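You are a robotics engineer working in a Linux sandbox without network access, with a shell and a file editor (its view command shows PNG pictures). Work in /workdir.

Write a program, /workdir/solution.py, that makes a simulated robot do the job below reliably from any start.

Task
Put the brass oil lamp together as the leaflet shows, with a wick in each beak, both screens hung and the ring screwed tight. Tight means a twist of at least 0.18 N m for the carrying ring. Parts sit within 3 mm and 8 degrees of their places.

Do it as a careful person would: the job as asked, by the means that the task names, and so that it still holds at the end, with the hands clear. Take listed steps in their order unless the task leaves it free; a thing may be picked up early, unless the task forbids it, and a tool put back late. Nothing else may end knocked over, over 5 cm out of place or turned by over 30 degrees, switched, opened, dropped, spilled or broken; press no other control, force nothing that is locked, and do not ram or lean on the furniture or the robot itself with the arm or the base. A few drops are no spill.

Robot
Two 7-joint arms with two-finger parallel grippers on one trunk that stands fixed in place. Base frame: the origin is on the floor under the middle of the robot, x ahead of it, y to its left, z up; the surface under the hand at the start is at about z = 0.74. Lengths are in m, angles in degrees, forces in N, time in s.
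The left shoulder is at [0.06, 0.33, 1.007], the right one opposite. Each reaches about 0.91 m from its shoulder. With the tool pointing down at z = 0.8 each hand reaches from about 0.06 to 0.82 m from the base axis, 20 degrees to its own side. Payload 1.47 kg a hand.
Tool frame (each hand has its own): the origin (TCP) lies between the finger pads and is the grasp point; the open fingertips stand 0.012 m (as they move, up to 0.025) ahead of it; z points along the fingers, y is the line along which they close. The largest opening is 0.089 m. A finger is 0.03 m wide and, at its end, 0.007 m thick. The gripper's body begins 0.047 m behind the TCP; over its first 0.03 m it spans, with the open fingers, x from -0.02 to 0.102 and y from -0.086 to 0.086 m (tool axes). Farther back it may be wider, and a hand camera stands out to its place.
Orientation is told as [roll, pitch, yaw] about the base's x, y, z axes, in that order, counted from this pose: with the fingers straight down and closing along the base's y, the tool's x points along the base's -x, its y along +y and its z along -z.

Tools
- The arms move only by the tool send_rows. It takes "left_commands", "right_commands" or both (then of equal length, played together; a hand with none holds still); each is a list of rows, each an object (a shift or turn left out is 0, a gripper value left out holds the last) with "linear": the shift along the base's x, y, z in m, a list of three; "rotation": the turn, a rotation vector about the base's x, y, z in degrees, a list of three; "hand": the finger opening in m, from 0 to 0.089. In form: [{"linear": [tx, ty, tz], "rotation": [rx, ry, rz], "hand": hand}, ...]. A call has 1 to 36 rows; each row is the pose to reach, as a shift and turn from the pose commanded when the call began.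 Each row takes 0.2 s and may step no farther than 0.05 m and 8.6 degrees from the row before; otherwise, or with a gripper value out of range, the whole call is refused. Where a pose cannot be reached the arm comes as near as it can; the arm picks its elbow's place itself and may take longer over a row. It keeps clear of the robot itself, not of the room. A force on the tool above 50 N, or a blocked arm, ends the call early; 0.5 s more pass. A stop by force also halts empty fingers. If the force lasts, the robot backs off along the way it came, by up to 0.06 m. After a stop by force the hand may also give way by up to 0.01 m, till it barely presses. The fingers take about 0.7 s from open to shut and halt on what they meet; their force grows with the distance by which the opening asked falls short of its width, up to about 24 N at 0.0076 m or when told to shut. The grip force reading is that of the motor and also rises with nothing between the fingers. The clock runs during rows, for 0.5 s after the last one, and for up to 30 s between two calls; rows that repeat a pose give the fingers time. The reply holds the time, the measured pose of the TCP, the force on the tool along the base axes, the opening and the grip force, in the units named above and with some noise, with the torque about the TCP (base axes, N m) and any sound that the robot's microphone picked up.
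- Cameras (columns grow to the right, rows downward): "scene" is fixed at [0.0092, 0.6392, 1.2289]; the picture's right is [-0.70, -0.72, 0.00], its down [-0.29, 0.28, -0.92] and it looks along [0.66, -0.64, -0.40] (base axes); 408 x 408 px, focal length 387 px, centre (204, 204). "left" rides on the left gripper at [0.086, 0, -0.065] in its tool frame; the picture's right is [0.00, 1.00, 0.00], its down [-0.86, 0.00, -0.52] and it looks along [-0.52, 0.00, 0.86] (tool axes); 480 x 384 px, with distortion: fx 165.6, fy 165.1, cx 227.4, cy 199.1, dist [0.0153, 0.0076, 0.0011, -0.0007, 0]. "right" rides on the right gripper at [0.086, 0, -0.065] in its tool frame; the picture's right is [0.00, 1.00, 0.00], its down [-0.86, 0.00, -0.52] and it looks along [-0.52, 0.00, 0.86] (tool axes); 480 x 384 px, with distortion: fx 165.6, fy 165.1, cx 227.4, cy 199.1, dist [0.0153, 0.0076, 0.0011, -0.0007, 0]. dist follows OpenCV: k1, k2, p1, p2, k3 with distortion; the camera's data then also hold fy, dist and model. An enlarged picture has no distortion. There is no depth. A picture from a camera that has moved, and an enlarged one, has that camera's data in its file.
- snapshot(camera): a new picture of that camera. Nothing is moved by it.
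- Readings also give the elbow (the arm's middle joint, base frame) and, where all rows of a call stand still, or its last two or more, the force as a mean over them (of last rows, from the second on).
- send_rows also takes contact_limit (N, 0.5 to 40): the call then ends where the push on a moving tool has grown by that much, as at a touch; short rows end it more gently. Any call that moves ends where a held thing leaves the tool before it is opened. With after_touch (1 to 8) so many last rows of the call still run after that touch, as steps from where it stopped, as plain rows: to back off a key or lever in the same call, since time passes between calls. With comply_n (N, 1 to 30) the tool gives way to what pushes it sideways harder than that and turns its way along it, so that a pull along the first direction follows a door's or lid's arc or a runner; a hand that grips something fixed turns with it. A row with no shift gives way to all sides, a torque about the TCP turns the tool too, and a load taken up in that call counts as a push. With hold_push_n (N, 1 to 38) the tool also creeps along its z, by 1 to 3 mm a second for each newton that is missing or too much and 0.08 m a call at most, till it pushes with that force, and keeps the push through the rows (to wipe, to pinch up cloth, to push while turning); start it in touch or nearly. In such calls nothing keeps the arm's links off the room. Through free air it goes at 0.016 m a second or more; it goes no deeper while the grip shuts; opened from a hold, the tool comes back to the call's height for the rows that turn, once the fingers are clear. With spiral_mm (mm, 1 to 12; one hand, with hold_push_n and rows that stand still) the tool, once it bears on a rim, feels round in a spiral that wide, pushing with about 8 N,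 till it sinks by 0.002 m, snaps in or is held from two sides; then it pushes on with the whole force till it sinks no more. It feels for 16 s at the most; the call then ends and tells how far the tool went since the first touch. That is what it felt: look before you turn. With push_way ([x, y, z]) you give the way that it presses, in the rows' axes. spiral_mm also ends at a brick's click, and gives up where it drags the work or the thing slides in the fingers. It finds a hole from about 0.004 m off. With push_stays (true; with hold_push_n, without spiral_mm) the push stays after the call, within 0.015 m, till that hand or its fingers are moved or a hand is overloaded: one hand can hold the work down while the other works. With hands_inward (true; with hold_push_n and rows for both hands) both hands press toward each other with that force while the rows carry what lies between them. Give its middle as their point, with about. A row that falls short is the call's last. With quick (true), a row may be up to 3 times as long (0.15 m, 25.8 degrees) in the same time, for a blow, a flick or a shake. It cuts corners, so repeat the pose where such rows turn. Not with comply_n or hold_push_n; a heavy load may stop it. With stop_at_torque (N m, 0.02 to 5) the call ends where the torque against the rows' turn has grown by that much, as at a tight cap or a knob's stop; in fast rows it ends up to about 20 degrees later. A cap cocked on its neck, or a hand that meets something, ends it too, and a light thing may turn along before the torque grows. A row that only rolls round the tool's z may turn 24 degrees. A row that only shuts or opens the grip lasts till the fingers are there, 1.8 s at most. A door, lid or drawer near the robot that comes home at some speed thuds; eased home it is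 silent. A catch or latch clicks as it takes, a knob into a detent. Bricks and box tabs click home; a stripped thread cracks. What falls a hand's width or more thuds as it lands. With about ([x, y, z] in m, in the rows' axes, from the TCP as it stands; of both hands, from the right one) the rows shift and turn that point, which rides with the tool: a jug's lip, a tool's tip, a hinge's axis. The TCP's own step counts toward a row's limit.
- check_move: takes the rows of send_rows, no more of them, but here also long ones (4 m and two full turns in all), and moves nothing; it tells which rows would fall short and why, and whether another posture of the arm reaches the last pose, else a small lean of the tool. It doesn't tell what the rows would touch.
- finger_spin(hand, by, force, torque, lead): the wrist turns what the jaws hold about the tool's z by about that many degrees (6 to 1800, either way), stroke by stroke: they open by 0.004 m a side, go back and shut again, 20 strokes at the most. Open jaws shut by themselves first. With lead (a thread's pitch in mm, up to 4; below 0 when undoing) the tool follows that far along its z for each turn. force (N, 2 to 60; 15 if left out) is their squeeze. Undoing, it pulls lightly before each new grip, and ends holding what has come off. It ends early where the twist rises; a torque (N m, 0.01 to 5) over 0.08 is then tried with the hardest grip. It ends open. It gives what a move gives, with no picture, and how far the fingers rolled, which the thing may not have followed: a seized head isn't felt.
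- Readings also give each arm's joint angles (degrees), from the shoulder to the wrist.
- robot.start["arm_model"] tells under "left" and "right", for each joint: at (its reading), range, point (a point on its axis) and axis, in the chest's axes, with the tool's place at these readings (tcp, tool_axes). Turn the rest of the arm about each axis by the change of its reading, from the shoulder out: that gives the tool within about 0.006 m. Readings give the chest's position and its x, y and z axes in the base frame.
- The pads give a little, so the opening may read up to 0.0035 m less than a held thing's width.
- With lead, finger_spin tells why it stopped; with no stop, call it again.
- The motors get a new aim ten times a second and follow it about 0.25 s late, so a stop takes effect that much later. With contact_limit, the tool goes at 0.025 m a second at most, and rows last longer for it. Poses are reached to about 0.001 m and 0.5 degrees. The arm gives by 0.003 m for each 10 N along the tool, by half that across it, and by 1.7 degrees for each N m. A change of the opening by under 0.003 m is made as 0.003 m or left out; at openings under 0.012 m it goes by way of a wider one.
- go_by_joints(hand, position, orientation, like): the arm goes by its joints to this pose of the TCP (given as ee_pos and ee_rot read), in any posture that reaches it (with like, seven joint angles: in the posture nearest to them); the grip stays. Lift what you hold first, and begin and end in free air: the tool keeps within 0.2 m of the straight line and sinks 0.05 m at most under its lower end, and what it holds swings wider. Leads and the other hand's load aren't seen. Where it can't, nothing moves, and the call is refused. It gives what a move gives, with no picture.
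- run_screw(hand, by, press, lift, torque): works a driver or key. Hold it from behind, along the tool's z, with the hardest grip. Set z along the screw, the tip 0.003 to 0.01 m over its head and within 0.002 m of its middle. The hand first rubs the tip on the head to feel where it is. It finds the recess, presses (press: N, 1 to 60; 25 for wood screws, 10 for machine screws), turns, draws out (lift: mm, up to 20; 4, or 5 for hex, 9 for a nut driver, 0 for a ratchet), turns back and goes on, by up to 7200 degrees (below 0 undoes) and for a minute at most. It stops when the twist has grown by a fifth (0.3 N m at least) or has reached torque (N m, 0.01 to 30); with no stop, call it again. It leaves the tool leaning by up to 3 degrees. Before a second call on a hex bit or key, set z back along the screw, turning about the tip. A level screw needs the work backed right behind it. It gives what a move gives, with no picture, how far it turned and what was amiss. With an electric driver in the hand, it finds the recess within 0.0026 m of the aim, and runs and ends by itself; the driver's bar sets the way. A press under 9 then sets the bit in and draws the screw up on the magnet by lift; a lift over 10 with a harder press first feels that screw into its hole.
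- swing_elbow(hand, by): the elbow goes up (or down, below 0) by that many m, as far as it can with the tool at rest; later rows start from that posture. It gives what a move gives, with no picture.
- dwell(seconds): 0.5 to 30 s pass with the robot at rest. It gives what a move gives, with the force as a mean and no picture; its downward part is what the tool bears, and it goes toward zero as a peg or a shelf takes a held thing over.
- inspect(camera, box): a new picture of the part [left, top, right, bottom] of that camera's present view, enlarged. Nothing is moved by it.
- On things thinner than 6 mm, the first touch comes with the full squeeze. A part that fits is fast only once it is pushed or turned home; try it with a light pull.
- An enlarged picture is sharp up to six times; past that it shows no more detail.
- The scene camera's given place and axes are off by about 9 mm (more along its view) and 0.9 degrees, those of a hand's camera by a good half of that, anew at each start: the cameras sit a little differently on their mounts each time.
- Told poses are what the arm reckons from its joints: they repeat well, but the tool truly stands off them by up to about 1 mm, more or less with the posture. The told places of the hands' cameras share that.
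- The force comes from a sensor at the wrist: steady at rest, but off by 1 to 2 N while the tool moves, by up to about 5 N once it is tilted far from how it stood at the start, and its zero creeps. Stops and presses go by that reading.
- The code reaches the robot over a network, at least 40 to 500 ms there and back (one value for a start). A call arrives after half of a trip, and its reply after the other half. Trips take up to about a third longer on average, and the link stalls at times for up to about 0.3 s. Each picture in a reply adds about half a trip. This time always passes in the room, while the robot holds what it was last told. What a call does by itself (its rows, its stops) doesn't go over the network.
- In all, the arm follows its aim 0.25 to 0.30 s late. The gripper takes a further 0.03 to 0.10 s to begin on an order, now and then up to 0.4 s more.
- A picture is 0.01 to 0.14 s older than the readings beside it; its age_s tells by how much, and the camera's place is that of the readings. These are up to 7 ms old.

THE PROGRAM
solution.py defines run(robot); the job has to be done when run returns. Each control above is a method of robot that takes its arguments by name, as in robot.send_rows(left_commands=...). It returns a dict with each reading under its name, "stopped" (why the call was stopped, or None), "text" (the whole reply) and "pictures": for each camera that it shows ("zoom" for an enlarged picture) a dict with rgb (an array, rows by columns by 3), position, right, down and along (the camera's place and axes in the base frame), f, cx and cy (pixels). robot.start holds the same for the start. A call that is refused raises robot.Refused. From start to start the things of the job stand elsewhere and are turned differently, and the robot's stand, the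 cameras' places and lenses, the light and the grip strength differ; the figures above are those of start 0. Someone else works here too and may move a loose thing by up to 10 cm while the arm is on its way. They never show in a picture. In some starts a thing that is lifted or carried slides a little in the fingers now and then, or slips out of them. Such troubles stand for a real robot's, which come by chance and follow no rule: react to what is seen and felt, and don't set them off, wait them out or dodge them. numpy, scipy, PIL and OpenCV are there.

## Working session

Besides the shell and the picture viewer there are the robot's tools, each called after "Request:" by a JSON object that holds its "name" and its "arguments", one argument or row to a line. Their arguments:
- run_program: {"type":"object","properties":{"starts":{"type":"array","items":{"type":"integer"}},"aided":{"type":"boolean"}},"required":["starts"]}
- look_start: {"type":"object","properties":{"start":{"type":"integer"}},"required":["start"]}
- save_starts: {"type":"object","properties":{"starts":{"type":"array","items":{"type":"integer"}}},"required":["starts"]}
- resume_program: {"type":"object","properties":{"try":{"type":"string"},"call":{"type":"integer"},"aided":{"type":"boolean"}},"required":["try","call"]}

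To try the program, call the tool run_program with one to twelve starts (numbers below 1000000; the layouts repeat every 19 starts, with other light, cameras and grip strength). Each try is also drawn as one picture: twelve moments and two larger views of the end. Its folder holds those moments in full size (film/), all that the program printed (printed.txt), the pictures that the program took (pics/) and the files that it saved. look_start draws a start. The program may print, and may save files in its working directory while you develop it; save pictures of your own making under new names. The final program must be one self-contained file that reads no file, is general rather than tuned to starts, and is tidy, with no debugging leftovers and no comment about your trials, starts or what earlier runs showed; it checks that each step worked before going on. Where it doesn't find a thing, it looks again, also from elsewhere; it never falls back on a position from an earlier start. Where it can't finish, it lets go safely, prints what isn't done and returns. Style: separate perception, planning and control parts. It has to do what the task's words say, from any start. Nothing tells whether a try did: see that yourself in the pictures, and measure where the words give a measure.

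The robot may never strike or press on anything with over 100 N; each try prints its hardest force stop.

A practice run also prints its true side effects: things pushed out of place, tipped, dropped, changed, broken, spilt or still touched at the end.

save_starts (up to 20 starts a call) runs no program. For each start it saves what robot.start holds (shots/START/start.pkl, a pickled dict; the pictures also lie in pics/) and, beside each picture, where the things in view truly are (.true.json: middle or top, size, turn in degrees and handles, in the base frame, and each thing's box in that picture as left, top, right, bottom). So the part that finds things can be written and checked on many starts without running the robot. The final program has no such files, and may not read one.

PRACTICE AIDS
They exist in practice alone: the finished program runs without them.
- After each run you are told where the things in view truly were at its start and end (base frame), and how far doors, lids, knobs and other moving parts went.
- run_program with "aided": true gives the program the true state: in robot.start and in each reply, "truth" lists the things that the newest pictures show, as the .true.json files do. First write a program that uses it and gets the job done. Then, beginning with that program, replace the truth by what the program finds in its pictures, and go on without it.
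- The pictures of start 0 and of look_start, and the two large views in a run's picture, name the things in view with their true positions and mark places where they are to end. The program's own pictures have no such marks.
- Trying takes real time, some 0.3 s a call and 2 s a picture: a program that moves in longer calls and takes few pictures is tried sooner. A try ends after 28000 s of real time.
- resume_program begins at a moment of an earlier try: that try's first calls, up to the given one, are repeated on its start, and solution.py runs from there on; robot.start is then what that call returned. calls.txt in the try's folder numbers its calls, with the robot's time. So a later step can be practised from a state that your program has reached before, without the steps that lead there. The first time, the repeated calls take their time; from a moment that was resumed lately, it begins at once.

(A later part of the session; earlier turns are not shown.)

```bash
cd /workdir && cat src/g_job.py
```

```text
# ======================================================================================
# The job: moving about and looking
# ======================================================================================

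SURVEY_WINDOWS = ((32, 70, 232, 230), (222, 70, 422, 230))
SURVEY_SHIFTS = ((0, 0), (0.07, 0.08), (-0.05, -0.1))


def travel(world, hand, posture):
    route = None if posture is None else plan_travel(world.space(hand), hand.q, posture, hand.boxes)
    if route is None:
        raise Mishap(f"the {hand.name} arm has no free way")
    for goal in route:
        hand.swing(goal)


def park(world, hand):
    if abs(hand.tool - hand.chain.forward(hand.home)[0]).max() > 0.02:
        travel(world, hand, hand.home)
    hand.open(FULL_OPENING)


def approach(world, reach):
    """Takes an empty hand to the entry of a piece of work, with its fingers set for it."""
    hand = reach.hand
    hand.open(min(hand.opening, reach.opening))
    travel(world, hand, reach.posture)
    hand.open(reach.opening)


def view_through(world, hand, windows):
    pictures = [hand.picture(window) for window in windows]
    blinds = []
    for each in world.hands:
        poses, halves = hand_boxes(each.opening)
        blinds.append([column[:-2 if each is hand else None] for column in (each.tool @ poses, halves + MM)])
    return View(pictures, hand.camera, merged(blinds))


def look(world, hand, things, margin=0.012):
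    """An enlarged view of the things."""
    corners = [carry(thing.frame, box_corners((thing.shape.boxes[0], thing.shape.boxes[1] + margin))) for thing in things]
    return view_through(world, hand, [hand.camera.window(hand.tool, np.vstack(corners))])


def look_twice(world, hand, things, margin=0.012):
    """Views of the things from a hand and from the other one."""
    return [look(world, each, things, margin) for each in (hand, world.other(hand))]


def visit(world, hand, lookouts):
    """Takes a hand's camera to each of the lookouts that it can reach, and pauses there."""
    park(world, world.other(hand))
    for lookout in lookouts:
        posture = plan_lookout(world, hand, *lookout)
        if posture is not None:
            travel(world, hand, posture)
            hand.open(FULL_OPENING)
            yield


def survey(world, shift):
    """Views of the whole table from both hands."""
    return [view_through(world, hand, SURVEY_WINDOWS)
            for hand in world.hands for _ in visit(world, hand, far_lookouts(world.table, hand, shift))]


def examine(world, part):
    """Looks at a loose part from near by and from several sides, to learn how it lies. Returns whether it is there."""
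    views = []
    for hand in sorted(world.hands, key=lambda hand: norm(hand.chain.shoulder - part.middle)):
        if len(views) < 2:
            views += [look(world, hand, [part], 0.02) for _ in visit(world, hand, near_lookouts(part, hand))]
    if found := find_rest(part.shape, views, [thing for thing in world.things if thing is not part], world.table):
        part.frame = settle(found).frame
    return found is not None


def first_look(world):
    """Finds the table and the things on it, and how the cameras sit."""
    hands, top, wide = world.hands, world.table.top, []
    world.things = [Thing(UNSEEN, pose((0.3, 0, top)))]
    for hand in hands:
        hand.move(raised(hand.tool, max(top + 0.35 - hand.tool[2, 3], 0)), stride=0.03)
    for hand in hands:
        tools = [tool_pose((0.4, hand.side * 0.25, top + 0.38), (0, 0, hand.side * yaw)) for yaw in (0, 10, 20)]
        travel(world, hand, plan_stop(hand, world.space(hand), tools, np.arange(3)))
        wide.append(view_through(world, hand, [(0, 0, *hand.camera.size)]))
        learn_table_colour(wide[-1])
    world.table = find_table(wide)
    world.things.append(find_leaflet(wide, world.table))
    for hand in hands:
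        hand.home = plan_home(world, hand)
    views = survey(world, SURVEY_SHIFTS[0])
    calibrate(views, [find_leaflet(wide + views, world.table)], world.table)
    things, scene = [], [find_leaflet(wide + views, world.table)]
    for shift in (None, *SURVEY_SHIFTS[1:]):
        if missing(things):
            views += survey(world, shift) if shift else []
            things += find_things(missing(things), views, scene + things, world.table)
            fit(things, views, things + scene, (2, 1.5, 1, 1), [hand.camera for hand in hands])
    world.things = [settle(thing) for thing in things] + [find_leaflet(wide + views, world.table)]
    world.lamp = world.loose(FOOT)


def missing(things):
    shapes = [thing.shape for thing in things]
    return [shape for shape, count in STOCK.items() for _ in range(count - shapes.count(shape))]


def find_lamp(world, views):
    """Finds the lamp again, where it was or elsewhere. Returns whether the views show it."""
    body = as_one(world.lamp)
    others = [thing for thing in world.things if thing not in world.lamp and thing.certain]
    if not find_again(body, views, others, world.table):
        return False
    shift_members(world.lamp, body)
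    locate_turning(world.lamp, views, others + world.lamp)
    return True


def view_lamp(world):
    """Views of the whole lamp from where both hands wait."""
    for hand in world.hands:
        park(world, hand)
    return look_twice(world, world.hands[0], world.lamp, 0.04)


def take_stock(world):
    """Looks the table and the lamp over again, from other places too, for whatever is not where it was.

    A doubted part counts to the lamp if it is seen in its seat, or if that is hidden and the part is nowhere else.
    The ring may stand high and face any way there; it is felt for when it is tightened.
    """
    foot, views, hidden = world.lamp[0], [], []
    doubted = [(part.shape, inverse(foot.frame) @ part.frame) for part in world.lamp[1:] if not part.certain]
    world.lamp = [part for part in world.lamp if part.certain or part is foot]
    balance_arm(world.lamp)
    for shift in SURVEY_SHIFTS:
        views += survey(world, shift)
        lamp_found = find_lamp(world, views)
        for thing in world.loose():
            if thing.shape.colour == WOOD:
                find_again(thing, views, world.things, world.table)
            elif thing.shape.colour == BRASS and not (thing.certain and confirm(thing, views, world.things)):
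                world.things.remove(thing)
        if lamp_found and doubted:
            sights = view_lamp(world)
            locate_lamp(world.lamp, sights, world.things)
            for part in (Thing(shape, foot.frame @ seat) for shape, seat in doubted):
                if part.shape in (FONT, ARM):
                    locate_turning([part], sights, world.things)
                balance_arm([*map(replace, world.lamp), part])
                seen = seen_in_seat(part, sights, world.things)
                hidden += [part] * (seen is None or part.shape is RING)
                if seen:
                    world.mount(part)
            doubted = []
        turned_up = find_things(missing(world.things), views, world.things, world.table)
        world.things += map(settle, turned_up)
        for part in turned_up:
            examine(world, part)
        if lamp_found and not missing(world.things):
            return
    for part in hidden:
        if part.shape in missing(world.things):
            world.mount(part)


def check_lamp(world, views, parts):
    """Checks that the views show the lamp, and none of these parts out of its seat."""
    found = locate_lamp(world.lamp, views, world.things)
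    for part in parts:
        part.certain = found and seen_in_seat(part, views, world.things) is not False
    if not found:
        raise Mishap("the lamp is not where it was")
    for part in parts:
        if not part.certain:
            raise Mishap(f"the {part.shape.name} is not seen in its seat")


# ======================================================================================
# The job: handling parts
# ======================================================================================

RING_CLEARANCE, RING_PLAY = 0.058, 0.0105  # openings at which the fingers pass round the ring, and lead it loosely
TIGHT, AIMED_TORQUE = 0.18, 0.27  # N m; under a much harder twist the whole lamp would turn


def pick(world, reach):
    """Grips a part on the table, looking at it on the way down. Returns the tool's pose at the entry."""
    hand, part = reach.hand, reach.target
    park(world, world.other(hand))
    approach(world, reach)
    way, planned, part.certain = reach.way, part.frame, False
    try:
        for start, end in ((1, 0.45), (0.45, 0.06)):
            if not confirm(part, [look(world, hand, [part])], world.things):
                raise Mishap(f"the {part.shape.name} is not where it was")
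            way = part.frame @ inverse(planned) @ reach.way
            legs = [(blend(way[-1], way[0], start), 1.5 * MM), (blend(way[-1], way[0], end), 5 * MM)]
            if met := hand.feel(legs + [(way[-1], 1.5 * MM)] * (start < 1), 4):
                if norm((hand.tool - way[-1])[:3, 3]) > 3 * MM:
                    raise Mishap(f"the hand met something over the {part.shape.name}")
        if met:
            hand.move(raised(hand.tool, 1.5 * MM))
        part.rest = part.frame
        hand.grasp(part, reach.grip)
    except Mishap:
        hand.open(reach.opening)
        hand.move(way[0])
        raise
    return way[0]


def pass_over(world, giver, seat):
    """Hands a held part to the other hand, in a grip with which that one can seat it. Returns whether it could."""
    part, taker = giver.load, world.other(giver)
    space = world.free_space(taker, world.lamp, [part])
    onward = [plan_place(taker, space, part.shape, seat, grip) for grip in GRIPS[part.shape]]
    meeting = plan_meeting(world, giver, part, giver.grip, onward)
    if meeting is None:
        return False
    giving, taking = meeting
    travel(world, giver, giving.posture)
    approach(world, taking)
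    views = look_twice(world, taker, [part])
    held = locate_load(part, giver.tool, views, world.things)
    fit([held], views, [thing for thing in world.things if thing is not part], cameras=[views[1].loosen()])
    way = held.frame @ giver.grip.tool @ inverse(giving.way[0]) @ taking.way
    try:
        taker.move(way[0], way[1])
        if taker.feel([(way[-1], 3 * MM)], 4):
            raise Mishap(f"the {taker.name} hand met something on its way to the {part.shape.name}")
        part.frame = held.frame
        taker.grasp(part, taking.grip)
    except Mishap:
        taker.open(taking.opening)
        taker.move(way[0])
        raise
    giver.open(giving.opening)
    giver.move(giver.tool @ inverse(giving.way[0]) @ giving.way[-1])
    park(world, giver)
    return True


def align(world, hand, seat):
    """Brings a held part just over its seat by what both hands see. Returns the tool's pose at the seat."""
    part = hand.load
    for height in (seat.depth + 14 * MM, seat.depth + 9 * MM):
        things = [part, Thing(part.shape, raised(seat.frame, max(seat.depth - part.shape.height - 0.01, 0)))]
        views = look_twice(world, hand, things + [seat.host] * (seat.host.shape is not FOOT))
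        held = locate_load(part, hand.tool, views, world.things)
        if not locate_lamp(world.lamp, views, [thing for thing in world.things if thing is not part], [held]):
            raise Mishap("the lamp is not where it was")
        hand.grip, part.frame = replace(hand.grip, tool=inverse(held.frame) @ hand.tool), held.frame
        goal = seated_tool(hand, seat)
        hand.move(raised(goal, max(hand.tool[2, 3] - goal[2, 3], height)), raised(goal, height), stride=5 * MM)
    return goal


def lower(hand, goal, seat):
    """Lowers a held part towards its seat, slowly where it may catch. Returns whether it has got there.

    A part that has slid in the fingers arrives early; it counts as seated once it is also held from the sides.
    """
    stop = release_height(hand.load.shape, seat)
    leeway = stop + (5 * MM if hand.load.shape is RING else 2.5 * MM)
    marks = ((max(seat.depth - 19 * MM, stop + 3 * MM), 1.3 * MM), (stop + 3 * MM, 5 * MM), (stop or -9 * MM, MM))
    for spiral in (2.5 * MM, 4.5 * MM, None):
        start = hand.tool
        height = start[2, 3] - goal[2, 3]
        met = hand.feel([(raised(start, mark - height), stride) for mark, stride in marks if mark < height], 4.5)
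        if hand.tool[2, 3] - goal[2, 3] < leeway:
            return met or seat.host.shape is FOOT
        if spiral:
            caught = hand.wriggle(spiral)
            if hand.tool[2, 3] - goal[2, 3] < -9 * MM:
                return False
            if hand.tool[2, 3] - goal[2, 3] < (9 * MM if caught else leeway):
                return True
    return False


def insert(world, hand, seat):
    """Puts a held part into its seat and keeps hold of it. Returns the tool's pose for that."""
    for _ in range(3):
        goal = align(world, hand, seat)
        if lower(hand, goal, seat):
            return goal
        hand.move(raised(hand.tool, goal[2, 3] + seat.entry - hand.tool[2, 3]), stride=5 * MM)
    raise Mishap(f"the {hand.load.shape.name} does not go into its seat")


def tighten(hand, ring, grip):
    """Turns the snug ring on in small steps, from a fresh grip. Returns whether the twist has risen enough."""
    hand.open(grip.width + 0.012)
    rest, ring.frame = hand.torque, hand.tool @ inverse(grip.tool)
    hand.grasp(ring, grip)
    torques = [0.0]
    while len(torques) < 18 and np.mean(torques[-2:]) < AIMED_TORQUE:
        hand.roll(7, 7)
        torques.append(hand.torque - rest)
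    return np.mean(torques[-2:]) > TIGHT + 0.03


def wound_back(place):
    """The posture at the entry of a place, with the wrist ready for a clockwise half turn."""
    return np.r_[place.posture[:6], -160 * DEG * place.hand.chain.roll_sense]


def screw_down(hand, goal):
    """Turns the ring, which the hand holds on the rod's thread, in half turns. Returns whether it has got tight.

    Once the thread has taken, the fingers leave the ring some play: in a firm grip it would rock the lamp.
    """
    ring, grip = hand.load, hand.grip

    def turned():
        return (heading((inverse(goal) @ hand.tool)[:2, 0]) / DEG + 30) % 360 - 30

    hand.roll(40, 8, hold_push_n=3, stop_at_torque=0.12)
    for _ in range(14):
        hand.open(RING_PLAY)
        rest = hand.torque
        stopped = hand.roll(180 - turned(), 8, stop_at_torque=0.12)
        if (stopped or hand.torque - rest > 0.1) and tighten(hand, ring, grip):
            return True
        if turned() > 170:
            hand.open(RING_CLEARANCE)
            hand.roll(-180, 20)
            hand.move(goal @ about_z(turned()))
    return False


def line_up(world, hand):
    """Swings the screen arm into line with the beaks by the screen that the hand holds in its socket."""
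    font, arm = world.mounted(FONT)[0], world.mounted(ARM)[0]
    angle = wrap(heading(font.frame[:2, 0]) - heading(arm.frame[:2, 0]), np.pi / 2)
    motion = twist(np.r_[0, 0, 0, 0, 0, angle], arm.frame[:3, 3])
    eased = raised(hand.tool, 4 * MM)
    hand.move(eased, motion @ eased, stride=2 * MM)
    for part in [arm] + world.mounted(SCREEN):
        part.frame = motion @ part.frame


def leave(world, place, part, frame):
    """Lets go of a part that should now sit on the lamp in this pose, and draws back."""
    hand = place.hand
    hand.open(place.opening)
    part.frame, part.certain = frame, False
    world.mount(part)
    beneath = abs(hand.tool[2, 1]) > 0.15  # a finger that lies under the part has to come out before it goes up
    clear = hand.tool @ pose(-0.03 * beneath * Z)
    hand.move(clear, raised(clear, max(place.way[0, 2, 3] - hand.tool[2, 3], 0.01)))


def put_on(world, place):
    """Mounts a held part on the lamp, draws back and looks whether it sits there."""
    hand, seat, part = place.hand, place.target, place.hand.load
    try:
        travel(world, hand, wound_back(place) if part.shape is RING else place.posture)
        goal = insert(world, hand, seat)
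    except Slip:
        if norm((hand.tool - place.way[0])[:2, 3]) < 0.03:
            leave(world, place, part, seat.frame)
        raise
    frame = goal @ inverse(hand.grip.tool)
    try:
        if part.shape is RING:
            world.tight = screw_down(hand, goal)
            frame = pose(frame[:3, 3], part.frame[:3, :3])
        if part.shape is SCREEN:
            line_up(world, hand)
    finally:
        leave(world, place, part, frame)
    check_lamp(world, look_twice(world, hand, [part] + [seat.host] * (seat.host.shape is not FOOT)), [part])


def put_down(world, place):
    """Sets a held part on the table."""
    hand, part, goal = place.hand, place.hand.load, place.way[-1]
    travel(world, hand, place.posture)
    hand.feel([(raised(goal, 6 * MM), 5 * MM), (raised(goal, -3 * MM), MM)], 3)
    hand.open(place.opening)
    standing = settle(part).frame[2, 2] > 0.99 and over_table(part) < MM
    hand.move(place.way[0])
    part.certain = confirm(part, [look(world, hand, [part])], world.things) if standing else examine(world, part)
    if not part.certain:
        raise Mishap(f"the {part.shape.name} has not stayed where it was put")


def transfer(world, reach, seat):
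    """Takes a part from the table to a seat, by way of the other hand if need be."""
    hand, shape = reach.hand, reach.target.shape
    world.attempts[hand, reach.grip] += 1
    hand.move(pick(world, reach), stride=0.01)
    place = plan_place(hand, world.space(hand, work=world.lamp), shape, seat, hand.grip)
    if (place is None or place.cost > PASSING) and pass_over(world, hand, seat):
        hand = world.other(hand)
        place = plan_place(hand, world.space(hand, work=world.lamp), shape, seat, hand.grip)
    if place is None:
        raise Mishap(f"the {shape.name} is not held in a way to seat it")
    (put_on if seat.host else put_down)(world, place)
    world.attempts.clear()


def nudge(world, reach):
    """Pushes a part along the table with shut fingers, and looks for it anew."""
    hand, way = reach.hand, reach.way
    world.attempts[tuple(unit((way[3] - way[2])[:3, 3]).round(1))] += 1
    park(world, world.other(hand))
    approach(world, reach)
    if hand.feel([(way[1], 5 * MM), (way[2], 2 * MM)], 4):
        hand.move(way[0])
        raise Mishap(f"the hand met something beside the {reach.target.shape.name}")
    reach.target.certain = False
    hand.feel([(way[-2], 3 * MM)], 8)
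    hand.move(pose((way[-1] - way[-2])[:3, 3]) @ hand.tool)
    take_stock(world)


def unload(world, hand):
    """Sets a held part down on a free spot, as it lay before or as it lies best."""
    part = hand.load
    seats = spare_seats(world, part, [*natural_rests(part.shape), part.rest])
    for gap in (0, 6 * MM, 15 * MM):
        spots = [replace(seat, local=raised(seat.local, gap)) for seat in seats]
        if place := cheapest(plan_place(hand, world.space(hand), part.shape, spot, hand.grip) for spot in spots):
            return put_down(world, place)
    raise Mishap(f"there is no room for the {part.shape.name}")


# ======================================================================================
# The job: its steps
# ======================================================================================

ORDER = (BALUSTER, DISH, BEAD, FONT, WICK, COVER, ARM, SCREEN, RING)


def next_shape(world):
    return next((shape for shape in ORDER if len(world.mounted(shape)) < STOCK[shape]), None)


def shift_foot(world):
    """Slides the foot along the table to the site; it is too heavy to hang safely by its smooth rod."""
    foot, reach = world.lamp[0], plan_shift(world)
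    if reach is None:
        raise Mishap("no hand can move the foot")
    hand = reach.hand
    pick(world, replace(reach, way=reach.way[:2]))
    shift = (world.site - foot.frame[:3, 3]) * (1, 1, 0)
    try:
        hand.move(pose(shift + MM * Z) @ hand.tool, stride=max(norm(shift) / (MOST_ROWS - 1), 6 * MM))
    finally:
        hand.open(reach.opening)
        foot.frame = pose((*foot.frame[:2, 3], world.table.top))
        hand.move(pose((reach.way[0] - reach.way[1])[:3, 3]) @ hand.tool)
    if not confirm(foot, [look(world, hand, [foot])], world.things) or norm(world.site - foot.frame[:3, 3]) > 0.02:
        raise Mishap("the foot has not got to the site")
    world.site = foot.frame[:3, 3].copy()


def make_room(world):
    """Brings the foot to a site that both hands reach well, and clears that first."""
    world.site, blocking = choose_site(world)
    for hand in world.hands:
        hand.home = plan_home(world, hand)
    for part in blocking:
        plan = plan_aside(world, part)
        if plan is None:
            raise Mishap(f"no hand can move the {part.shape.name} aside")
        transfer(world, *plan)
    if norm(world.site - world.lamp[0].frame[:3, 3]) > 2 * MM:
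        shift_foot(world)


def mount_next(world):
    """Puts the next part on the lamp, or moves something that keeps the hands from it."""
    shape = next_shape(world)
    parts, seats = world.loose(shape), free_seats(world, shape)
    if not parts:
        raise Mishap(f"no {shape.name} is to be seen")
    plan = plan_fetch(world, parts, seats)
    if plan is None:
        for part in parts:
            examine(world, part)
        plan = plan_fetch(world, parts, seats) or plan_clearing(world, parts, seats)
    if plan is None and (reach := cheapest(plan_nudge(world, part) for part in parts)):
        return nudge(world, reach)
    for thing in neighbours(world, parts):
        plan = plan or plan_aside(world, thing)
    if plan is None:
        raise Mishap(f"no hand can get the {shape.name} to its seat")
    transfer(world, *plan)


def retighten(world):
    """Feels for a ring that has been left loose on the rod, and screws it down."""
    ring, grip = world.mounted(RING)[0], GRIPS[RING][0]
    below = [part for part in world.lamp if part is not ring]
    seat = free_seats(replace(world, lamp=below), RING)[0]
    place = cheapest(plan_place(hand, world.free_space(hand, below, [ring]), RING, seat, grip) for hand in world.hands)
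    if place is None:
        raise Mishap("no hand can get at the ring")
    hand = place.hand
    park(world, world.other(hand))
    approach(world, replace(place, posture=wound_back(place), opening=RING_CLEARANCE))
    check_lamp(world, look_twice(world, hand, [ring]), [])
    goal = pose((seat.frame @ grip.tool)[:3, 3], hand.tool[:3, :3])
    try:
        for turn in (0, 60, 120):
            if hand.load is None:
                hand.open(RING_CLEARANCE)
                hand.move(goal @ about_z(turn))
                ring.frame = hand.tool @ inverse(grip.tool)
                with suppress(Mishap):
                    hand.grasp(ring, grip)
        world.tight = hand.load is ring and screw_down(hand, goal)
    finally:
        hand.open(RING_CLEARANCE)
        hand.move(raised(hand.tool, seat.entry))
    if not world.tight:
        raise Mishap("the ring has not got tight")


def last_look(world):
    """Looks the whole lamp over for the parts that nothing holds in their seats."""
    check_lamp(world, view_lamp(world), world.mounted(WICK) + world.mounted(SCREEN))


def recover(world):
    for hand in world.hands:
        if hand.load:
            part = hand.load
            park(world, world.other(hand))
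            unload(world, hand)
            part.certain = False
    take_stock(world)


def assemble(world):
    first_look(world)
    if not world.lamp:
        raise Mishap("the foot is not to be seen")
    ready, troubled, mishaps = False, False, 0
    for _ in range(40):
        try:
            if troubled:
                recover(world)
            troubled = False
            if not ready:
                make_room(world)
                ready = True
            if next_shape(world):
                mount_next(world)
            elif world.tight:
                return last_look(world)
            else:
                retighten(world)
        except Mishap as mishap:
            print(f"Trying again: {mishap}.")
            troubled, mishaps = True, mishaps + 1
            if mishaps > 8:
                raise


def run(robot):
    readings = dict(robot.start)
    hands = [Hand(robot, name, readings) for name in ("left", "right")]
    world = World(Table(0.2, 0.9, min(-0.55, hands[1].read("elbow")[1] - 0.12), 0.7), hands)
    try:
        assemble(world)
    except Mishap as mishap:
        print(f"Giving up: {mishap}.")
    for hand in hands:
        try:
            if hand.load:
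                unload(world, hand)
            park(world, hand)
        except Mishap as mishap:
            print(f"The {hand.name} hand could not be cleared: {mishap}.")
    undone = [f"{shape.name} not mounted" for shape in missing(world.lamp) if shape in ORDER] + ["ring not tight"] * (not world.tight)
    print("Not done: " + ", ".join(undone) + "." if undone else "The lamp is put together.")
```

```bash
cd /workdir && cat src/c_vision_track.py && cat src/b_shapes.py && cat dev/wlog.py dev/lib.py dev/wrap.py
```

```text
# ======================================================================================
# Perception: keeping track of known things
# ======================================================================================

ON_TABLE = np.array([4 * MM, 4 * MM, 0.05 * MM, 0.03 * DEG, 0.03 * DEG, 8 * DEG])
ON_ROD = np.array([0.1 * MM, 0.1 * MM, 0.05 * MM, 0.03 * DEG, 0.03 * DEG, 8 * DEG])
IN_SEAT = np.array([0.7 * MM, 0.7 * MM, 1.5 * MM, 2 * DEG, 2 * DEG, 4 * DEG])
IN_HAND = np.array([1.5 * MM, 0.7 * MM, 1.5 * MM, 0.15 * DEG, 0.4 * DEG, 0.15 * DEG])
ARM_TIP, SCREEN_HANG = 3 * DEG, twist(np.r_[0, 0, 0, 0, 4.5 * DEG, 0], (-8.7 * MM, 0, 12.3 * MM))
SLID = np.array([2 * MM, 0.7 * MM, 2 * MM, DEG, 6 * DEG, DEG])


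def settle(thing):
    """Sets a thing that all but touches the table onto it, and gives a round one its standard roll and way up."""
    if thing.shape is BEAD and thing.frame[2, 2] < 0:
        thing.frame = thing.frame @ twist(np.r_[0, 0, 0, np.pi * X], BEAD.middle)
    if not thing.shape.order and thing.frame[2, 2] < 0.99:
        thing.frame = thing.frame @ spin(Z, heading(thing.frame[2, :2]))
    if abs(over_table(thing)) < 3 * MM:
        thing.frame = raised(thing.frame, -over_table(thing))
    return thing


def visible_fill(thing, views, scene):
    """How much of a thing's inside has its colour, where no hand and nothing wooden hides it."""
    points, values = carry(thing.frame, thing.shape.core), []
    for view in views:
        likeness, shown = sample(view, view.colours[thing.shape.colour][0], points)
        values += list(likeness[shown & ~view.hidden(points, [other for other in scene if other.shape.colour == WOOD])])
    return np.mean(values) if len(values) > 5 else 1.0


def confirm(part, views, scene):
    """Refines the place of a thing on the table. Returns False if the views show that it isn't there."""
    trial = Thing(part.shape, part.frame, ON_TABLE)
    others = [thing for thing in scene if thing is not part]
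    fit([trial], views, others, (5, 3, 2, 1.5, 1))
    if visible_fill(trial, views, others) < 0.55 or (trial.seen > 20 and trial.support < 0.4):
        return False
    if trial.seen > 20:
        part.frame = trial.frame
    return True


def find_again(thing, views, scene, table):
    """Whether the views show a standing thing, where it was or elsewhere. Its pose is brought up to date."""
    if confirm(thing, views, scene):
        return True
    for found in find_shape(thing.shape, 1, views, [other for other in scene if other is not thing], table):
        thing.frame = found.frame
        return True
    return False


def as_one(members):
    """Parts of the lamp as one thing that stands on the table and turns about the rod."""
    base = pose((*members[0].frame[:2, 3], TABLE_TOP))
    shape = joined("lamp", [(part.shape, inverse(base) @ part.frame) for part in members])
    shape.middle = shape.middle * Z
    return Thing(shape, base, ON_TABLE if shape.order else np.r_[ON_TABLE[:5], 0.01 * DEG])


def shift_members(members, body):
    """Lets parts of the lamp follow the thing that was made of them and has been fitted."""
    base = pose((*members[0].frame[:2, 3], TABLE_TOP))
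    motion = pose((*body.frame[:2, 3], TABLE_TOP)) @ spin(Z, heading(body.frame[:2, 0])) @ inverse(base)
    for part in members:
        part.frame = motion @ part.frame


def levelled(arm):
    """The screen arm's pose without its tip."""
    return pose(arm.middle) @ spin(Z, heading(arm.frame[:2, 0])) @ pose(-ARM.middle)


def balance_arm(lamp):
    """Lets the screens hang in their sockets' play, and the arm tip on the rod if it carries only one."""
    screens = [part for part in lamp if part.shape is SCREEN]
    for arm in (part for part in lamp if part.shape is ARM):
        behind = any((screen.middle - arm.middle) @ arm.frame[:3, 0] < 0 for screen in screens[:1])
        arm.frame = levelled(arm) @ spin(Z, np.pi * behind) @ twist(np.r_[0, 0, 0, 0, ARM_TIP * (len(screens) == 1), 0], ARM.middle)
        for screen, turn in zip(screens, symmetries(ARM)):
            screen.frame = arm.frame @ turn @ SCREEN_SOCKET @ SCREEN_HANG


def locate_turning(lamp, views, scene):
    """Refines how the font and the screen arm, with what they carry, are turned on the rod."""
    for host, guest in ((FONT, WICK), (ARM, SCREEN)):
        if members := [part for part in lamp if part.shape in (host, guest)]:
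            rigid = [part for part in members if part.shape is not SCREEN]
            best, others = replace(as_one(rigid), give=ON_ROD), [thing for thing in scene if thing not in rigid]
            start = best.frame
            fit([best], views, others, (3, 3, 3, 3, 2, 1, 1))
            least = max(best.support + 0.15, 0.6)
            for turn in np.r_[-42:43:6] if best.support < 0.7 and best.seen > 20 else ():
                trial = replace(best, frame=start @ spin(Z, turn * DEG))
                fit([trial], views, others, (4, 3, 2, 1, 1))
                if trial.support > least and trial.seen > 0.5 * best.seen:
                    best, least = trial, trial.support
            shift_members(members, best)


def locate_lamp(lamp, views, scene, held=()):
    """Refines the poses of the lamp, of its font and arm, and of any held thing. Returns whether the lamp is there.

    They are found in the reckoning of the arm that took the first view.
    """
    cameras = [view.loosen() for view in views[1:]]
    rigid = [part for part in lamp if part.shape not in (SCREEN, RING)]
    body = as_one(rigid)
    others = [thing for thing in scene if thing not in rigid]
    fit([body, *held], views, others + [body, *held], (6, 4, 3, 2, 1.5, 1, 1), cameras)
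    if body.seen > 40 and body.support < 0.35:
        return False
    shift_members(lamp, body)
    locate_turning(lamp, views, scene + list(held))
    return True


def locate_load(load, tool, views, scene):
    """A held part, ready to be fitted: where it is meant to be, or where it has slid or turned to in the fingers."""
    others, closing = [thing for thing in scene if thing is not load], tool[:3, 1]
    best = held = Thing(load.shape, load.frame, IN_HAND, tool[:3, :3])
    fit([held], views, others, (4, 3, 2, 1.5, 1))
    slides = [twist(np.r_[drop * MM * (closing * closing[2] - Z), turn * DEG * closing], tool[:3, 3]) @ load.frame
              for drop in (2, 7, 12) for turn in (0, -12, 12)]
    spins = [load.frame @ spin(Z, turn * DEG) for turn in np.r_[-25:26:5] if turn and load.shape in (FONT, ARM)]
    for frame in slides + spins if held.support < 0.8 else ():
        trial = Thing(load.shape, frame, SLID, tool[:3, :3])
        fit([trial], views, others, (4, 3, 2, 1.5, 1))
        trial.support -= 0.1 + 8 * norm(trial.middle - load.middle) + 0.2 * norm(turn_between(load.frame, trial.frame))
        if trial.seen > max(80 if held.support > 0.4 else 50, 0.6 * held.seen) and trial.support > max(best.support, 0.5):
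            best = trial
    return replace(best, frame=load.frame if best is held else best.frame, give=IN_HAND)


def own_fill(part, views, scene):
    """The area that a part alone would fill in the views, with no other brass behind it, and the share of brass there."""
    area = brass = 0.0
    for view in (view for view in views if view.may_show(part)):
        depth, (pixels, hulls) = view.project(part.middle)[1], view.hulls(part.shape, part.frame)
        inside, clutter = np.zeros(view.size[::-1], np.uint8), surroundings(part, view, scene)[0]
        for i, hull in hulls.items():
            paint(inside if i < len(part.shape.pieces) else clutter, pixels, {i: hull})
        rim = np.ones([2 * int(0.8 * MM * view.f / max(depth, 0.05)) + 1] * 2)
        spots = 2 * np.argwhere((cv2.erode(inside, rim) > cv2.dilate(clutter, rim))[::2, ::2])[:, ::-1]
        if len(spots):
            spots = spots[~view.hidden(carry(view.frame, depth * np.c_[(spots - view.centre) / view.f, np.ones(len(spots))]))]
            area += len(spots) * (2 * depth / view.f) ** 2
            brass += view.colours[BRASS][0][spots[:, 1], spots[:, 0]].sum() * (2 * depth / view.f) ** 2
    return area, brass / max(area, 1e-12)


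def seen_in_seat(part, views, scene):
    """Whether a part is where it should sit on the lamp, or None if the views can't tell."""
    trial = Thing(part.shape, part.frame, IN_SEAT)
    fit([trial], views, [thing for thing in scene if thing is not part], (3, 2.5, 2, 1.5, 1))
    near = norm(trial.middle - part.middle) < 4 * MM and norm(np.cross(trial.frame[:3, 2], part.frame[:3, 2])) < 12 * DEG
    if trial.seen >= 12 and not (near and trial.support > 0.35):
        return False
    area, share = own_fill(part, views, scene)
    return bool(share > 0.3) if area > 20 * MM * MM else None

# ======================================================================================
# The things on the table, as unions of convex pieces (sizes in mm)
# ======================================================================================

BRASS, WOOD, PAPER, BOARD = "brass", "wood", "paper", "board"
CORNERS = np.array(list(itertools.product((-1, 1), repeat=3)))


def circle(radius, sides):
    angles = np.arange(sides) * 2 * np.pi / sides
    return radius * np.c_[np.cos(angles), np.sin(angles)]


def lathe(*profile, sides=24, at=(0, 0, 0)):
    """A convex turned piece, from the (radius, height) points of its profile."""
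    return MM * (np.vstack([np.c_[circle(r, sides), np.full(sides, z)] for r, z in profile]) + at)


def block(xs, ys, zs):
    return MM * np.array(list(itertools.product(xs, ys, zs)), float)


def around(pieces, count):
    """The pieces, repeated evenly about the z axis."""
    return [carry(spin(Z, 2 * np.pi * i / count), piece) for i in range(count) for piece in pieces]


def hoop(height, section, sides=18):
    """An upright ring of straight pieces, from the (radius, y) points of its section."""
    ends = [[(r * c, y, height + r * s) for r, y in section] for c, s in circle(1, sides)]
    return [MM * np.array(ends[i - 1] + ends[i]) for i in range(sides)]


class Shape:
    """Convex pieces of one colour, and pieces of other colours that only hide them or stand in the way.

    `order` is how often it repeats about its z axis (0 if it is round). `rests` are the ways in which it
    is usually found: its tilts and its turns about its own axis, in degrees.
    """

    def __init__(self, name, colour, pieces, others=(), order=0, rests=((0, 0),), grain=2.5 * MM):
        self.name, self.colour, self.order, self.rests, self.grain = name, colour, order, rests, grain
        self.pieces, self.others = list(pieces), list(others)
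        self.vertices = np.vstack(self.pieces + self.others)
        self.ends = np.cumsum([0] + [len(piece) for piece in self.pieces + self.others])
        self.middle = (self.vertices.min(axis=0) + self.vertices.max(axis=0)) / 2
        self.radius = norm(self.vertices - self.middle).max()
        self.height = self.vertices[:, 2].max()

    @cached_property
    def core(self):
        """Points well inside the coloured pieces."""
        random, count = np.random.default_rng(0), max(60 // len(self.pieces), 2)
        return np.vstack([0.75 * (piece[random.integers(len(piece), size=count)] - piece.mean(axis=0)) + piece.mean(axis=0)
                          for piece in self.pieces])

    @cached_property
    def cloud(self):
        """Small spheres (x, y, z, radius) spread over the surface."""
        points = []
        for piece in self.pieces + self.others:
            for a, b, c in piece[ConvexHull(piece, qhull_options="QJ").simplices]:
                count = int(max(norm(a - b), norm(b - c), norm(c - a)) / self.grain * 1.3) + 1
                i, j = np.triu_indices(count + 1)
                points.append(a + np.outer(i, b - c) / count + np.outer(j, c - a) / count)
        points = np.vstack(points)
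        keep = np.unique(np.round(points / self.grain), axis=0, return_index=True)[1]
        return np.c_[points[keep], np.full(len(keep), self.grain / 4)]

    @cached_property
    def boxes(self):
        """The pieces' bounding boxes: their poses and half sizes."""
        spans = np.array([(piece.min(axis=0), piece.max(axis=0)) for piece in self.pieces])
        return np.array([pose(span.mean(axis=0)) for span in spans]), (spans[:, 1] - spans[:, 0]) / 2


def joined(name, members):
    """One shape from (shape, pose) pairs."""
    return Shape(name, BRASS, [carry(at, piece) for shape, at in members for piece in shape.pieces],
                 [carry(at, piece) for shape, at in members for piece in shape.others], int(any(shape.order for shape, _ in members)))


FOOT = Shape("foot", BRASS, [
    lathe((61.7, 0), (61.7, 5), (32, 14), sides=48), lathe((32, 14), (20.4, 22), sides=32), lathe((20.4, 22), (12, 30)),
    lathe((12, 30), (10.4, 35)), lathe((10.4, 35), (13.6, 40)),
    *(lathe((3.4, z), (3.4, z + 31), sides=16) for z in range(40, 195, 31)),
    lathe((2.7, 195), (2.7, 207.4), (1.7, 209), sides=16)])
BALUSTER = Shape("baluster", BRASS, [
    lathe((12.6, 0), (10.4, 3)), lathe((10.4, 3), (15.2, 8), (16.7, 12), (14, 18), (8.4, 27)),
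    lathe((8.4, 27), (9.1, 32)), lathe((9.1, 32), (12, 38))])
DISH = Shape("drip dish", BRASS, [
    *around([lathe((0, 0), (0, 4), (20, 0), (40, 3), (59.8, 9.2), sides=48)[np.arange(240) % 48 < 7]], 8),
    lathe((9, 4), (9, 18)), lathe((9, 18), (11, 20))])
BEAD = Shape("bead", BRASS, [lathe((9.9, 0), (12, 4), (13.2, 8), (13.2, 12), (12, 16), (9.9, 20))])
FONT = Shape("oil font", BRASS, [
    lathe((13.8, 0), (13.8, 6)), lathe((13, 4), (21.6, 10), (25.5, 16), (27, 22), (27, 30), sides=32),
    *around([np.vstack([block([22], (-7.2, 7.2), (10.5, 27)), block([44], (-4.4, 4.4), (16, 27))]),
             lathe((7.8, 14), (7.8, 30), at=(50, 0, 0))], 4)], order=4)
WICK = Shape("wick holder", BRASS, [
    lathe((3.9, 0), (3.9, 12), sides=16), lathe((7.5, 11.6), (7.5, 13.4), sides=16), lathe((5.9, 12), (5.9, 25.4), sides=16)],
    [lathe((3.5, 25.4), (3.7, 32), (2, 34), sides=12)], rests=((0, 0), (97, 0)))
COVER = Shape("cover", BRASS, [
    lathe((27, 0), (27, 3), (21.3, 7), (14.8, 11), (8, 14), sides=32), lathe((8.9, 13), (8.9, 24)), lathe((8.9, 24), (10.6, 26))])
ARM = Shape("screen arm", BRASS, [
    lathe((10.4, 0), (10.4, 22)),
    *around([block((9, 70), (-2.8, 2.8), (3.4, 10.3)), block((68.7, 79.3), (-7.3, 7.3), (0, 14))], 2)], order=2)
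PLATE = Shape("screen", BRASS, [MM * np.array([(x, 25.2 * y, 34 * z) for z, y in circle(1, 10) for x in (-1.9, 0)])],
              order=2, rests=[(tilt, turn) for tilt in (45, 67, 90) for turn in range(-75, 91, 25)])
SCREEN = Shape("screen", BRASS, [
    MM * np.array([(x, side * y, z) for x in (-1.9, 0) for side in (1, -1)
                   for y, z in ((0, 34), (12.2, 30), (24.1, 13.8), (24.1, -10.5), (14.1, -28.1), (0, -34))]),
    block((-18.7, -1.9), (-4.4, 4.4), (12.3, 15.6)), block((-16.3, -11.7), (-4.2, 4.2), (-1, 12.3))], order=1)
RING = Shape("carrying ring", BRASS, [
    lathe((11.7, 0), (11.7, 4.7), (5.2, 18)), *hoop(36.3, [(20.4, 0), (18.6, 3), (15.3, 3), (13.5, 0), (15.3, -3), (18.6, -3)])],
    order=2, rests=((100, 90), (0, 0)))
STAND = Shape("wick stand", WOOD, [
    block((-95, 95), (-25, 25), (0, 9)), *(lathe((10.2, 6), (10.2, 26), sides=12, at=(x, 0, 0)) for x in (-66, -22, 22, 66))],
    order=2, grain=4 * MM)
REST = Shape("screen rest", WOOD, [
    block((-70, 70), (-35, 35), (0, 10)), *(block((x - 7, x + 7), (-9, 9), (6, 64)) for x in (-26, 46))], order=1, grain=3 * MM)
LEAFLET = Shape("leaflet", PAPER, [MM * np.array([(x, y, z) for y in (-212, 212) for x, z in ((0, 0), (135, 267), (195, 0))])],
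                grain=10 * MM)
UNSEEN = Shape("room of things not yet seen", None, [block((0, 600), (-800, 700), (195, 215))], grain=20 * MM)
WICK_SOCKET, SCREEN_SOCKET = pose((50 * MM, 0, 18.4 * MM)), pose((88 * MM, 0, 1.7 * MM))
STOCK = {STAND: 1, REST: 1, FOOT: 1, DISH: 1, FONT: 1, COVER: 1, ARM: 1, SCREEN: 2, BALUSTER: 1, RING: 1, BEAD: 1, WICK: 4}
# world_at(run, n): the planner's world at a logged view
__name__='x'
exec(open('/workdir/dev/tplan.py').read())
def world_at(run,n):
    d=pickle.load(open(f'runs/{run}/log.pkl','rb')); s=int(run.split('start')[1])%19; st=pickle.load(open(f'shots/{s}/start.pkl','rb'))
    n=max(k for k in d['views'] if k<=n)
    w=World(Table(**d['table']),[H(st,x) for x in('left','right')],as_things(d['views'][n]['things']))
    foot=w.loose(FOOT)[0]; w.site=foot.frame[:3,3].copy()
    w.lamp=[foot]+sorted([t for t in w.things if t is not foot and t.shape.colour==BRASS and t.middle[2]>.79 and norm((t.middle-foot.middle)[:2])<.1],key=lambda t:ORDER.index(t.shape))
    for h in w.hands: h.camera=None; h.q=h.home=plan_home(w,h)
    return w
import pickle,re,time,sys,glob,os
os.chdir('/workdir')
for f in sorted(glob.glob('src/*.py')): exec(compile(open(f).read(),f,'exec'))
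np.set_printoptions(precision=2,suppress=True,linewidth=200)
exec(open('dev/truth.py').read())
def survey(s):
    L=pickle.load(open(f'runs/01{3+(s>9)}_start{s}/log.pkl','rb')); cams={e['hand']:Camera.of(e['pic'],e['tool']) for e in L[:2]}
    B=hand_boxes(.089); bl=lambda e:(e['tool']@B[0][:-2],B[1][:-2]+MM)
    W=[View([e['pic']],cams[e['hand']],bl(e)) for e in L[:2]]
    for v in W: learn_table_colour(v)
    return W,[View([a['pic'],b['pic']],cams[a['hand']],bl(a)) for a,b in zip(L[2::2],L[3::2])],cams
def overlay(v,things,scene=None,reach=3,flip=True,scale=1):
    im=cv2.resize(v.rgb,None,fx=scale,fy=scale,interpolation=cv2.INTER_CUBIC)
    for t in things:
        e=trace(t,v,*surroundings(t,v,scene or things),spacing=3)
        if e is None: continue
        seek(e,v,t.shape.colour,reach)
        for p,o,w in zip(e.pixels,e.offsets,e.weights):
            q=np.round((p+.5)*scale-.5).astype(int); im[q[1]:q[1]+scale,q[0]:q[0]+scale]=(0,255,0) if w>.5 and abs(o)<1.5 else (255,0,255)
    return im[::-1,::-1] if flip else im
def wire(v,th,K=1,im=None):
    im=cv2.resize(v.rgb,None,fx=K,fy=K,interpolation=cv2.INTER_CUBIC) if im is None else im
    for t in th:
        if not v.may_show(t): continue
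        px,hs=v.hulls(t.shape,t.frame); px=(px+.5)*K-.5
        for h in hs.values(): cv2.polylines(im,[np.round(np.clip(px[h],-1e4,1e4)*8).astype(np.int32)],True,(0,255,255),1,cv2.LINE_AA,3)
    return im
def sheet(ims,cols,out='v/a.png'):
    ims=list(ims); h=max(i.shape[0] for i in ims); w=max(i.shape[1] for i in ims)
    ims=[np.pad(i,((0,h-i.shape[0]),(0,w-i.shape[1]),(0,0))) for i in ims]; ims+=[ims[0]*0]*(-len(ims)%cols)
    cv2.imwrite(out,np.vstack([np.hstack(ims[i:i+cols]) for i in range(0,len(ims),cols)])[...,::-1])
def crop(v,P,half,size=240,th=()):
    px,d=v.project(np.array(P)); r=half*v.f/d; k=size/2/r
    import copy; u=copy.copy(v); u.f=v.f*k; u.centre=(v.centre-px)*k+size/2; u.size=np.array([size,size])
    u.rgb=cv2.warpAffine(v.rgb,np.array([[k,0,size/2-k*px[0]],[0,k,size/2-k*px[1]]]),(size,size),flags=cv2.INTER_CUBIC)
    return wire(u,th)[::-1,::-1]
KIND={'lamp foot':FOOT,'lamp baluster':BALUSTER,'drip dish':DISH,'brass bead':BEAD,'oil font':FONT,'wick holder':WICK,'domed cover':COVER,'screen arm':ARM,'wick stand':STAND,'screen rest':REST,'carrying ring':RING,'lamp screen':SCREEN}
def tilt_of(t): return np.degrees(np.arccos(np.clip(t.frame[2,2],-1,1)))
NAMED={s.name:s for s in (*STOCK,LEAFLET)}
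def saved(s):
    W,V,cams=survey(s); d=pickle.load(open(f'dev/scene{s}.pkl','rb'))
    for h,c in cams.items(): c.correction=d['corr'][h]
    return V,[Thing(NAMED[n],f) for n,f in d['things']],Table(**d['table'])
NAMED[UNSEEN.name]=UNSEEN
def load_run(name):
    import copy
    d=pickle.load(open(f'runs/{name}/log.pkl','rb')); cams={}
    def view(n,shared=False):
        e=d['views'][n]; v=View.__new__(View); v.rgb=cv2.imdecode(e['rgb'],1); v.told,v.f,v.centre,v.size,v.blinds=(e[k] for k in('told','f','centre','size','blinds'))
        c=Camera(**copy.deepcopy(e['camera'])); last=[x for x in d['views'].values() if x['hand']==e['hand']][-1]['camera']
        if c.table_colour is None: c.table_colour=last['table_colour']
        v.camera=cams.setdefault(e['hand'],Camera(**copy.deepcopy(last))) if shared else c; v.hand=e['hand']; v.truth=e['truth']; v.n=n; v.tool=e['tool']; return v
    return d,view,cams
def as_things(l): return [Thing(NAMED[n],f.copy()) for n,f in l]


# ---------------- development logging (not part of the final program) ----------------
import pickle as _pickle, time as _time, traceback as _traceback
np.set_printoptions(precision=1, suppress=True, linewidth=250)
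_LOG, _TXT, _N, _TRUTH = [], open("log.txt", "w"), [0], {}
def _say(*a):
    print(*a, file=_TXT, flush=True)
_call = Hand.call
def _logged_call(self, control, **k):
    _N[0] += 1
    before = self.tool
    try:
        return _call(self, control, **k)
    finally:
        r, name = self.readings, "zoom" if "camera" in k else "joints" if "like" in k else "rows" if any("commands" in x for x in k) else "other"
        if name == "zoom": extra = k["box"]
        elif name == "joints": extra = f"dq {np.degrees(self.q) - k['like']}" if abs(np.degrees(self.q) - k["like"]).max() > 4 else ""
        else: extra = " ".join(f"{a}={len(b) if 'commands' in a else b}" for a, b in k.items()).replace(self.name + "_commands", "n")
        if name != "zoom":
            extra = f"{extra} P{self.tool[:3, 3] * 1000} F{self.read('ft_force')} T{self.read('wrist_torque') * 100} g{self.opening * 1000:.1f}"
        _say(f"  {_N[0]} t{r['time']:.0f} {self.name[0]} {name} {extra} {'STOP ' + str(r['stopped'])[:250] if r['stopped'] else ''}")
        t = r.get("text", "")
        for line in t.split("\n"):
            if ("sound" in line.lower() or "short" in line.lower() or "heard" in line.lower()) and name != "zoom": _say("     >>", line[:200])
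Hand.call = _logged_call
def _view(v): return dict(rgb=cv2.imencode(".png", v.rgb)[1], told=v.told, f=v.f, centre=v.centre, size=v.size, blinds=v.blinds, camera=dict(vars(v.camera)))
def _things(ts): return [(t.shape.name, t.frame.copy()) for t in ts]
_view_through = view_through
def view_through(world, hand, windows):
    v = _view_through(world, hand, windows); v.truth = hand.readings.get("truth"); v.n = _N[0]; _W[:] = [world]
    _VIEWS[_N[0]] = dict(_view(v), truth=v.truth, hand=hand.name, tool=hand.tool, things=_things(world.things), gap=hand.opening)
    return v
_W, _VIEWS, _KNOWN = [], {}, []
def _delta(a, b, axes=np.eye(3), at=(0, 0, 0)): return f"d{(carry(b, at) - carry(a, at)) @ axes * 1000} r{np.degrees(turn_between(a, b)) @ axes}"
_confirm = confirm
def confirm(part, views, scene):
    before, rec = part.frame, dict(kind="confirm", views=[v.n for v in views], scene=_things(scene), shape=part.shape.name, part=scene.index(part) if part in scene else None)
    ok = _confirm(part, views, scene)
    if len(views) < 3 or not ok: _say(f"CONFIRM {part.shape.name} {ok} {_delta(before, part.frame, at=part.shape.middle)}")
    _LOG.append(dict(rec, ok=ok, after=part.frame)); return ok
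_locate_load = locate_load
_LAST = {}
def locate_load(load, tool, views, scene):
    held = _locate_load(load, tool, views, scene)
    _LAST.update(load=load, frame=load.frame, tool=tool)
    if held.frame is not load.frame: _say(f"SLID {load.shape.name} {_delta(load.frame, held.frame, tool[:3, :3], load.shape.middle)} sup {held.support:.2f}/{held.seen}")
    return held
_locate_lamp = locate_lamp
def locate_lamp(lamp, views, scene, held=()):
    before = [t.frame for t in lamp]
    ok = _locate_lamp(lamp, views, scene, held)
    msg = [f"{h.shape.name.split()[-1]} {_delta(_LAST['frame'], h.frame, _LAST['tool'][:3, :3], h.shape.middle)} s{h.support:.2f}/{h.seen}" for h in held]
    msg += [f"| {t.shape.name.split()[-1]} " + (f"{(t.frame - b)[:2, 3] * 1000}" if t.shape is FOOT else f"{np.degrees(turn_between(b, t.frame))[2]:.1f}") for t, b in zip(lamp, before) if t.shape in (FOOT, FONT, ARM)]
    _say(f"LOCATE#{len(_LOG)}" if held else f"LAMP#{len(_LOG)}", *msg, "" if ok else "NO LAMP")
    sc = list(scene) + list(held)
    _LOG.append(dict(kind="locate", views=[v.n for v in views], after=_things(sc), lamp=[sc.index(t) for t in lamp], part=len(sc) - 1 if held else sc.index(lamp[-1]),
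                     held=held[0].frame if held else lamp[-1].frame, corr=[v.frame for v in views], before=before)); return ok
_seen_in_seat = seen_in_seat
def seen_in_seat(part, views, scene):
    ok = _seen_in_seat(part, views, scene)
    t = Thing(part.shape, part.frame, IN_SEAT); fit([t], views, [x for x in scene if x is not part], (3, 2.5, 2, 1.5, 1))
    _say(f"SEATED {part.shape.name} {ok} {_delta(part.frame, t.frame, at=part.shape.middle)} s{t.support:.2f}/{t.seen}"); return ok
_find_rest = find_rest
def find_rest(shape, views, scene, table):
    f = _find_rest(shape, views, scene, table)
    tr = [t for t in (views[-1].truth or []) if f and "centre" in t and t["name"][-4:] == shape.name[-4:] and norm(np.array(t["centre"]) - f.middle) < .03] if views else []
    _say(f"REST#{len(_LOG)} {shape.name} n{len(views)}", f and f"{f.middle * 1000} t{np.degrees(np.arccos(np.clip(f.frame[2, 2], -1, 1))):.0f} m{merit(f, views):.2f}", [(t["centre"], t["tilt"]) for t in tr])
    _say("   rivals", [(fallen, round(merit(t, views), 2), round(np.degrees(np.arccos(np.clip(t.frame[2, 2], -1, 1))))) for fallen in (False, True) for t in find_shape(shape, 1, views, scene, table, fallen)])
    _LOG.append(dict(kind="rest", views=[v.n for v in views], scene=_things(scene), shape=shape.name, after=f and f.frame)); return f
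def _announce(name):
    f = globals()[name]
    def g(*a, **k):
        t0 = _time.process_time()
        def tell(x):
            if isinstance(x, Reach): return f"<{x.hand.name} grip {[i for s in GRIPS for i, g in enumerate(GRIPS[s]) if g is x.grip]} cost {x.cost:.1f} at {x.way[-1][:3, 3] * 1000} z{x.way[-1][:3, 2]}>"
            return x.name if isinstance(x, (Shape, Hand)) else x.shape.name if isinstance(x, Thing) else ""
        _say(name.upper(), *filter(None, map(tell, a)), getattr(next_shape(a[0]), "name", "") if name == "mount_next" else "")
        try:
            result = f(*a, **k)
            if name in ("take_stock", "first_look"): _say("STOCK missing", [x.name for x in missing(a[0].things)], *[f"{t.shape.name.split()[-1]}{t.middle * 1000}t{np.degrees(np.arccos(np.clip(t.frame[2, 2], -1, 1))):.0f}" for t in a[0].loose() if name == "take_stock" and t.seen and t.shape.colour == BRASS and t not in _KNOWN]); _KNOWN[:] = a[0].things
            return result
        except Mishap as e:
            _say("MISHAP in", name, e); raise
    globals()[name] = g
for _name in "first_look take_stock make_room mount_next pick pass_over put_on screw_down put_down unload plan_clearing nudge last_look shift_foot retighten".split():
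    if _name in globals(): _announce(_name)
_run = run
def run(robot):
    t0 = _time.process_time()
    try:
        _run(robot)
    except Exception:
        _say(_traceback.format_exc()); print(_traceback.format_exc()[-900:])
    finally:
        w = _W[0] if _W else None
        _say("END cpu", round(_time.process_time() - t0), "calls", _N[0])
        _pickle.dump(dict(log=_LOG, views=_VIEWS, things=w and _things(w.things), table=w and vars(w.table)), open("log.pkl", "wb"))
```

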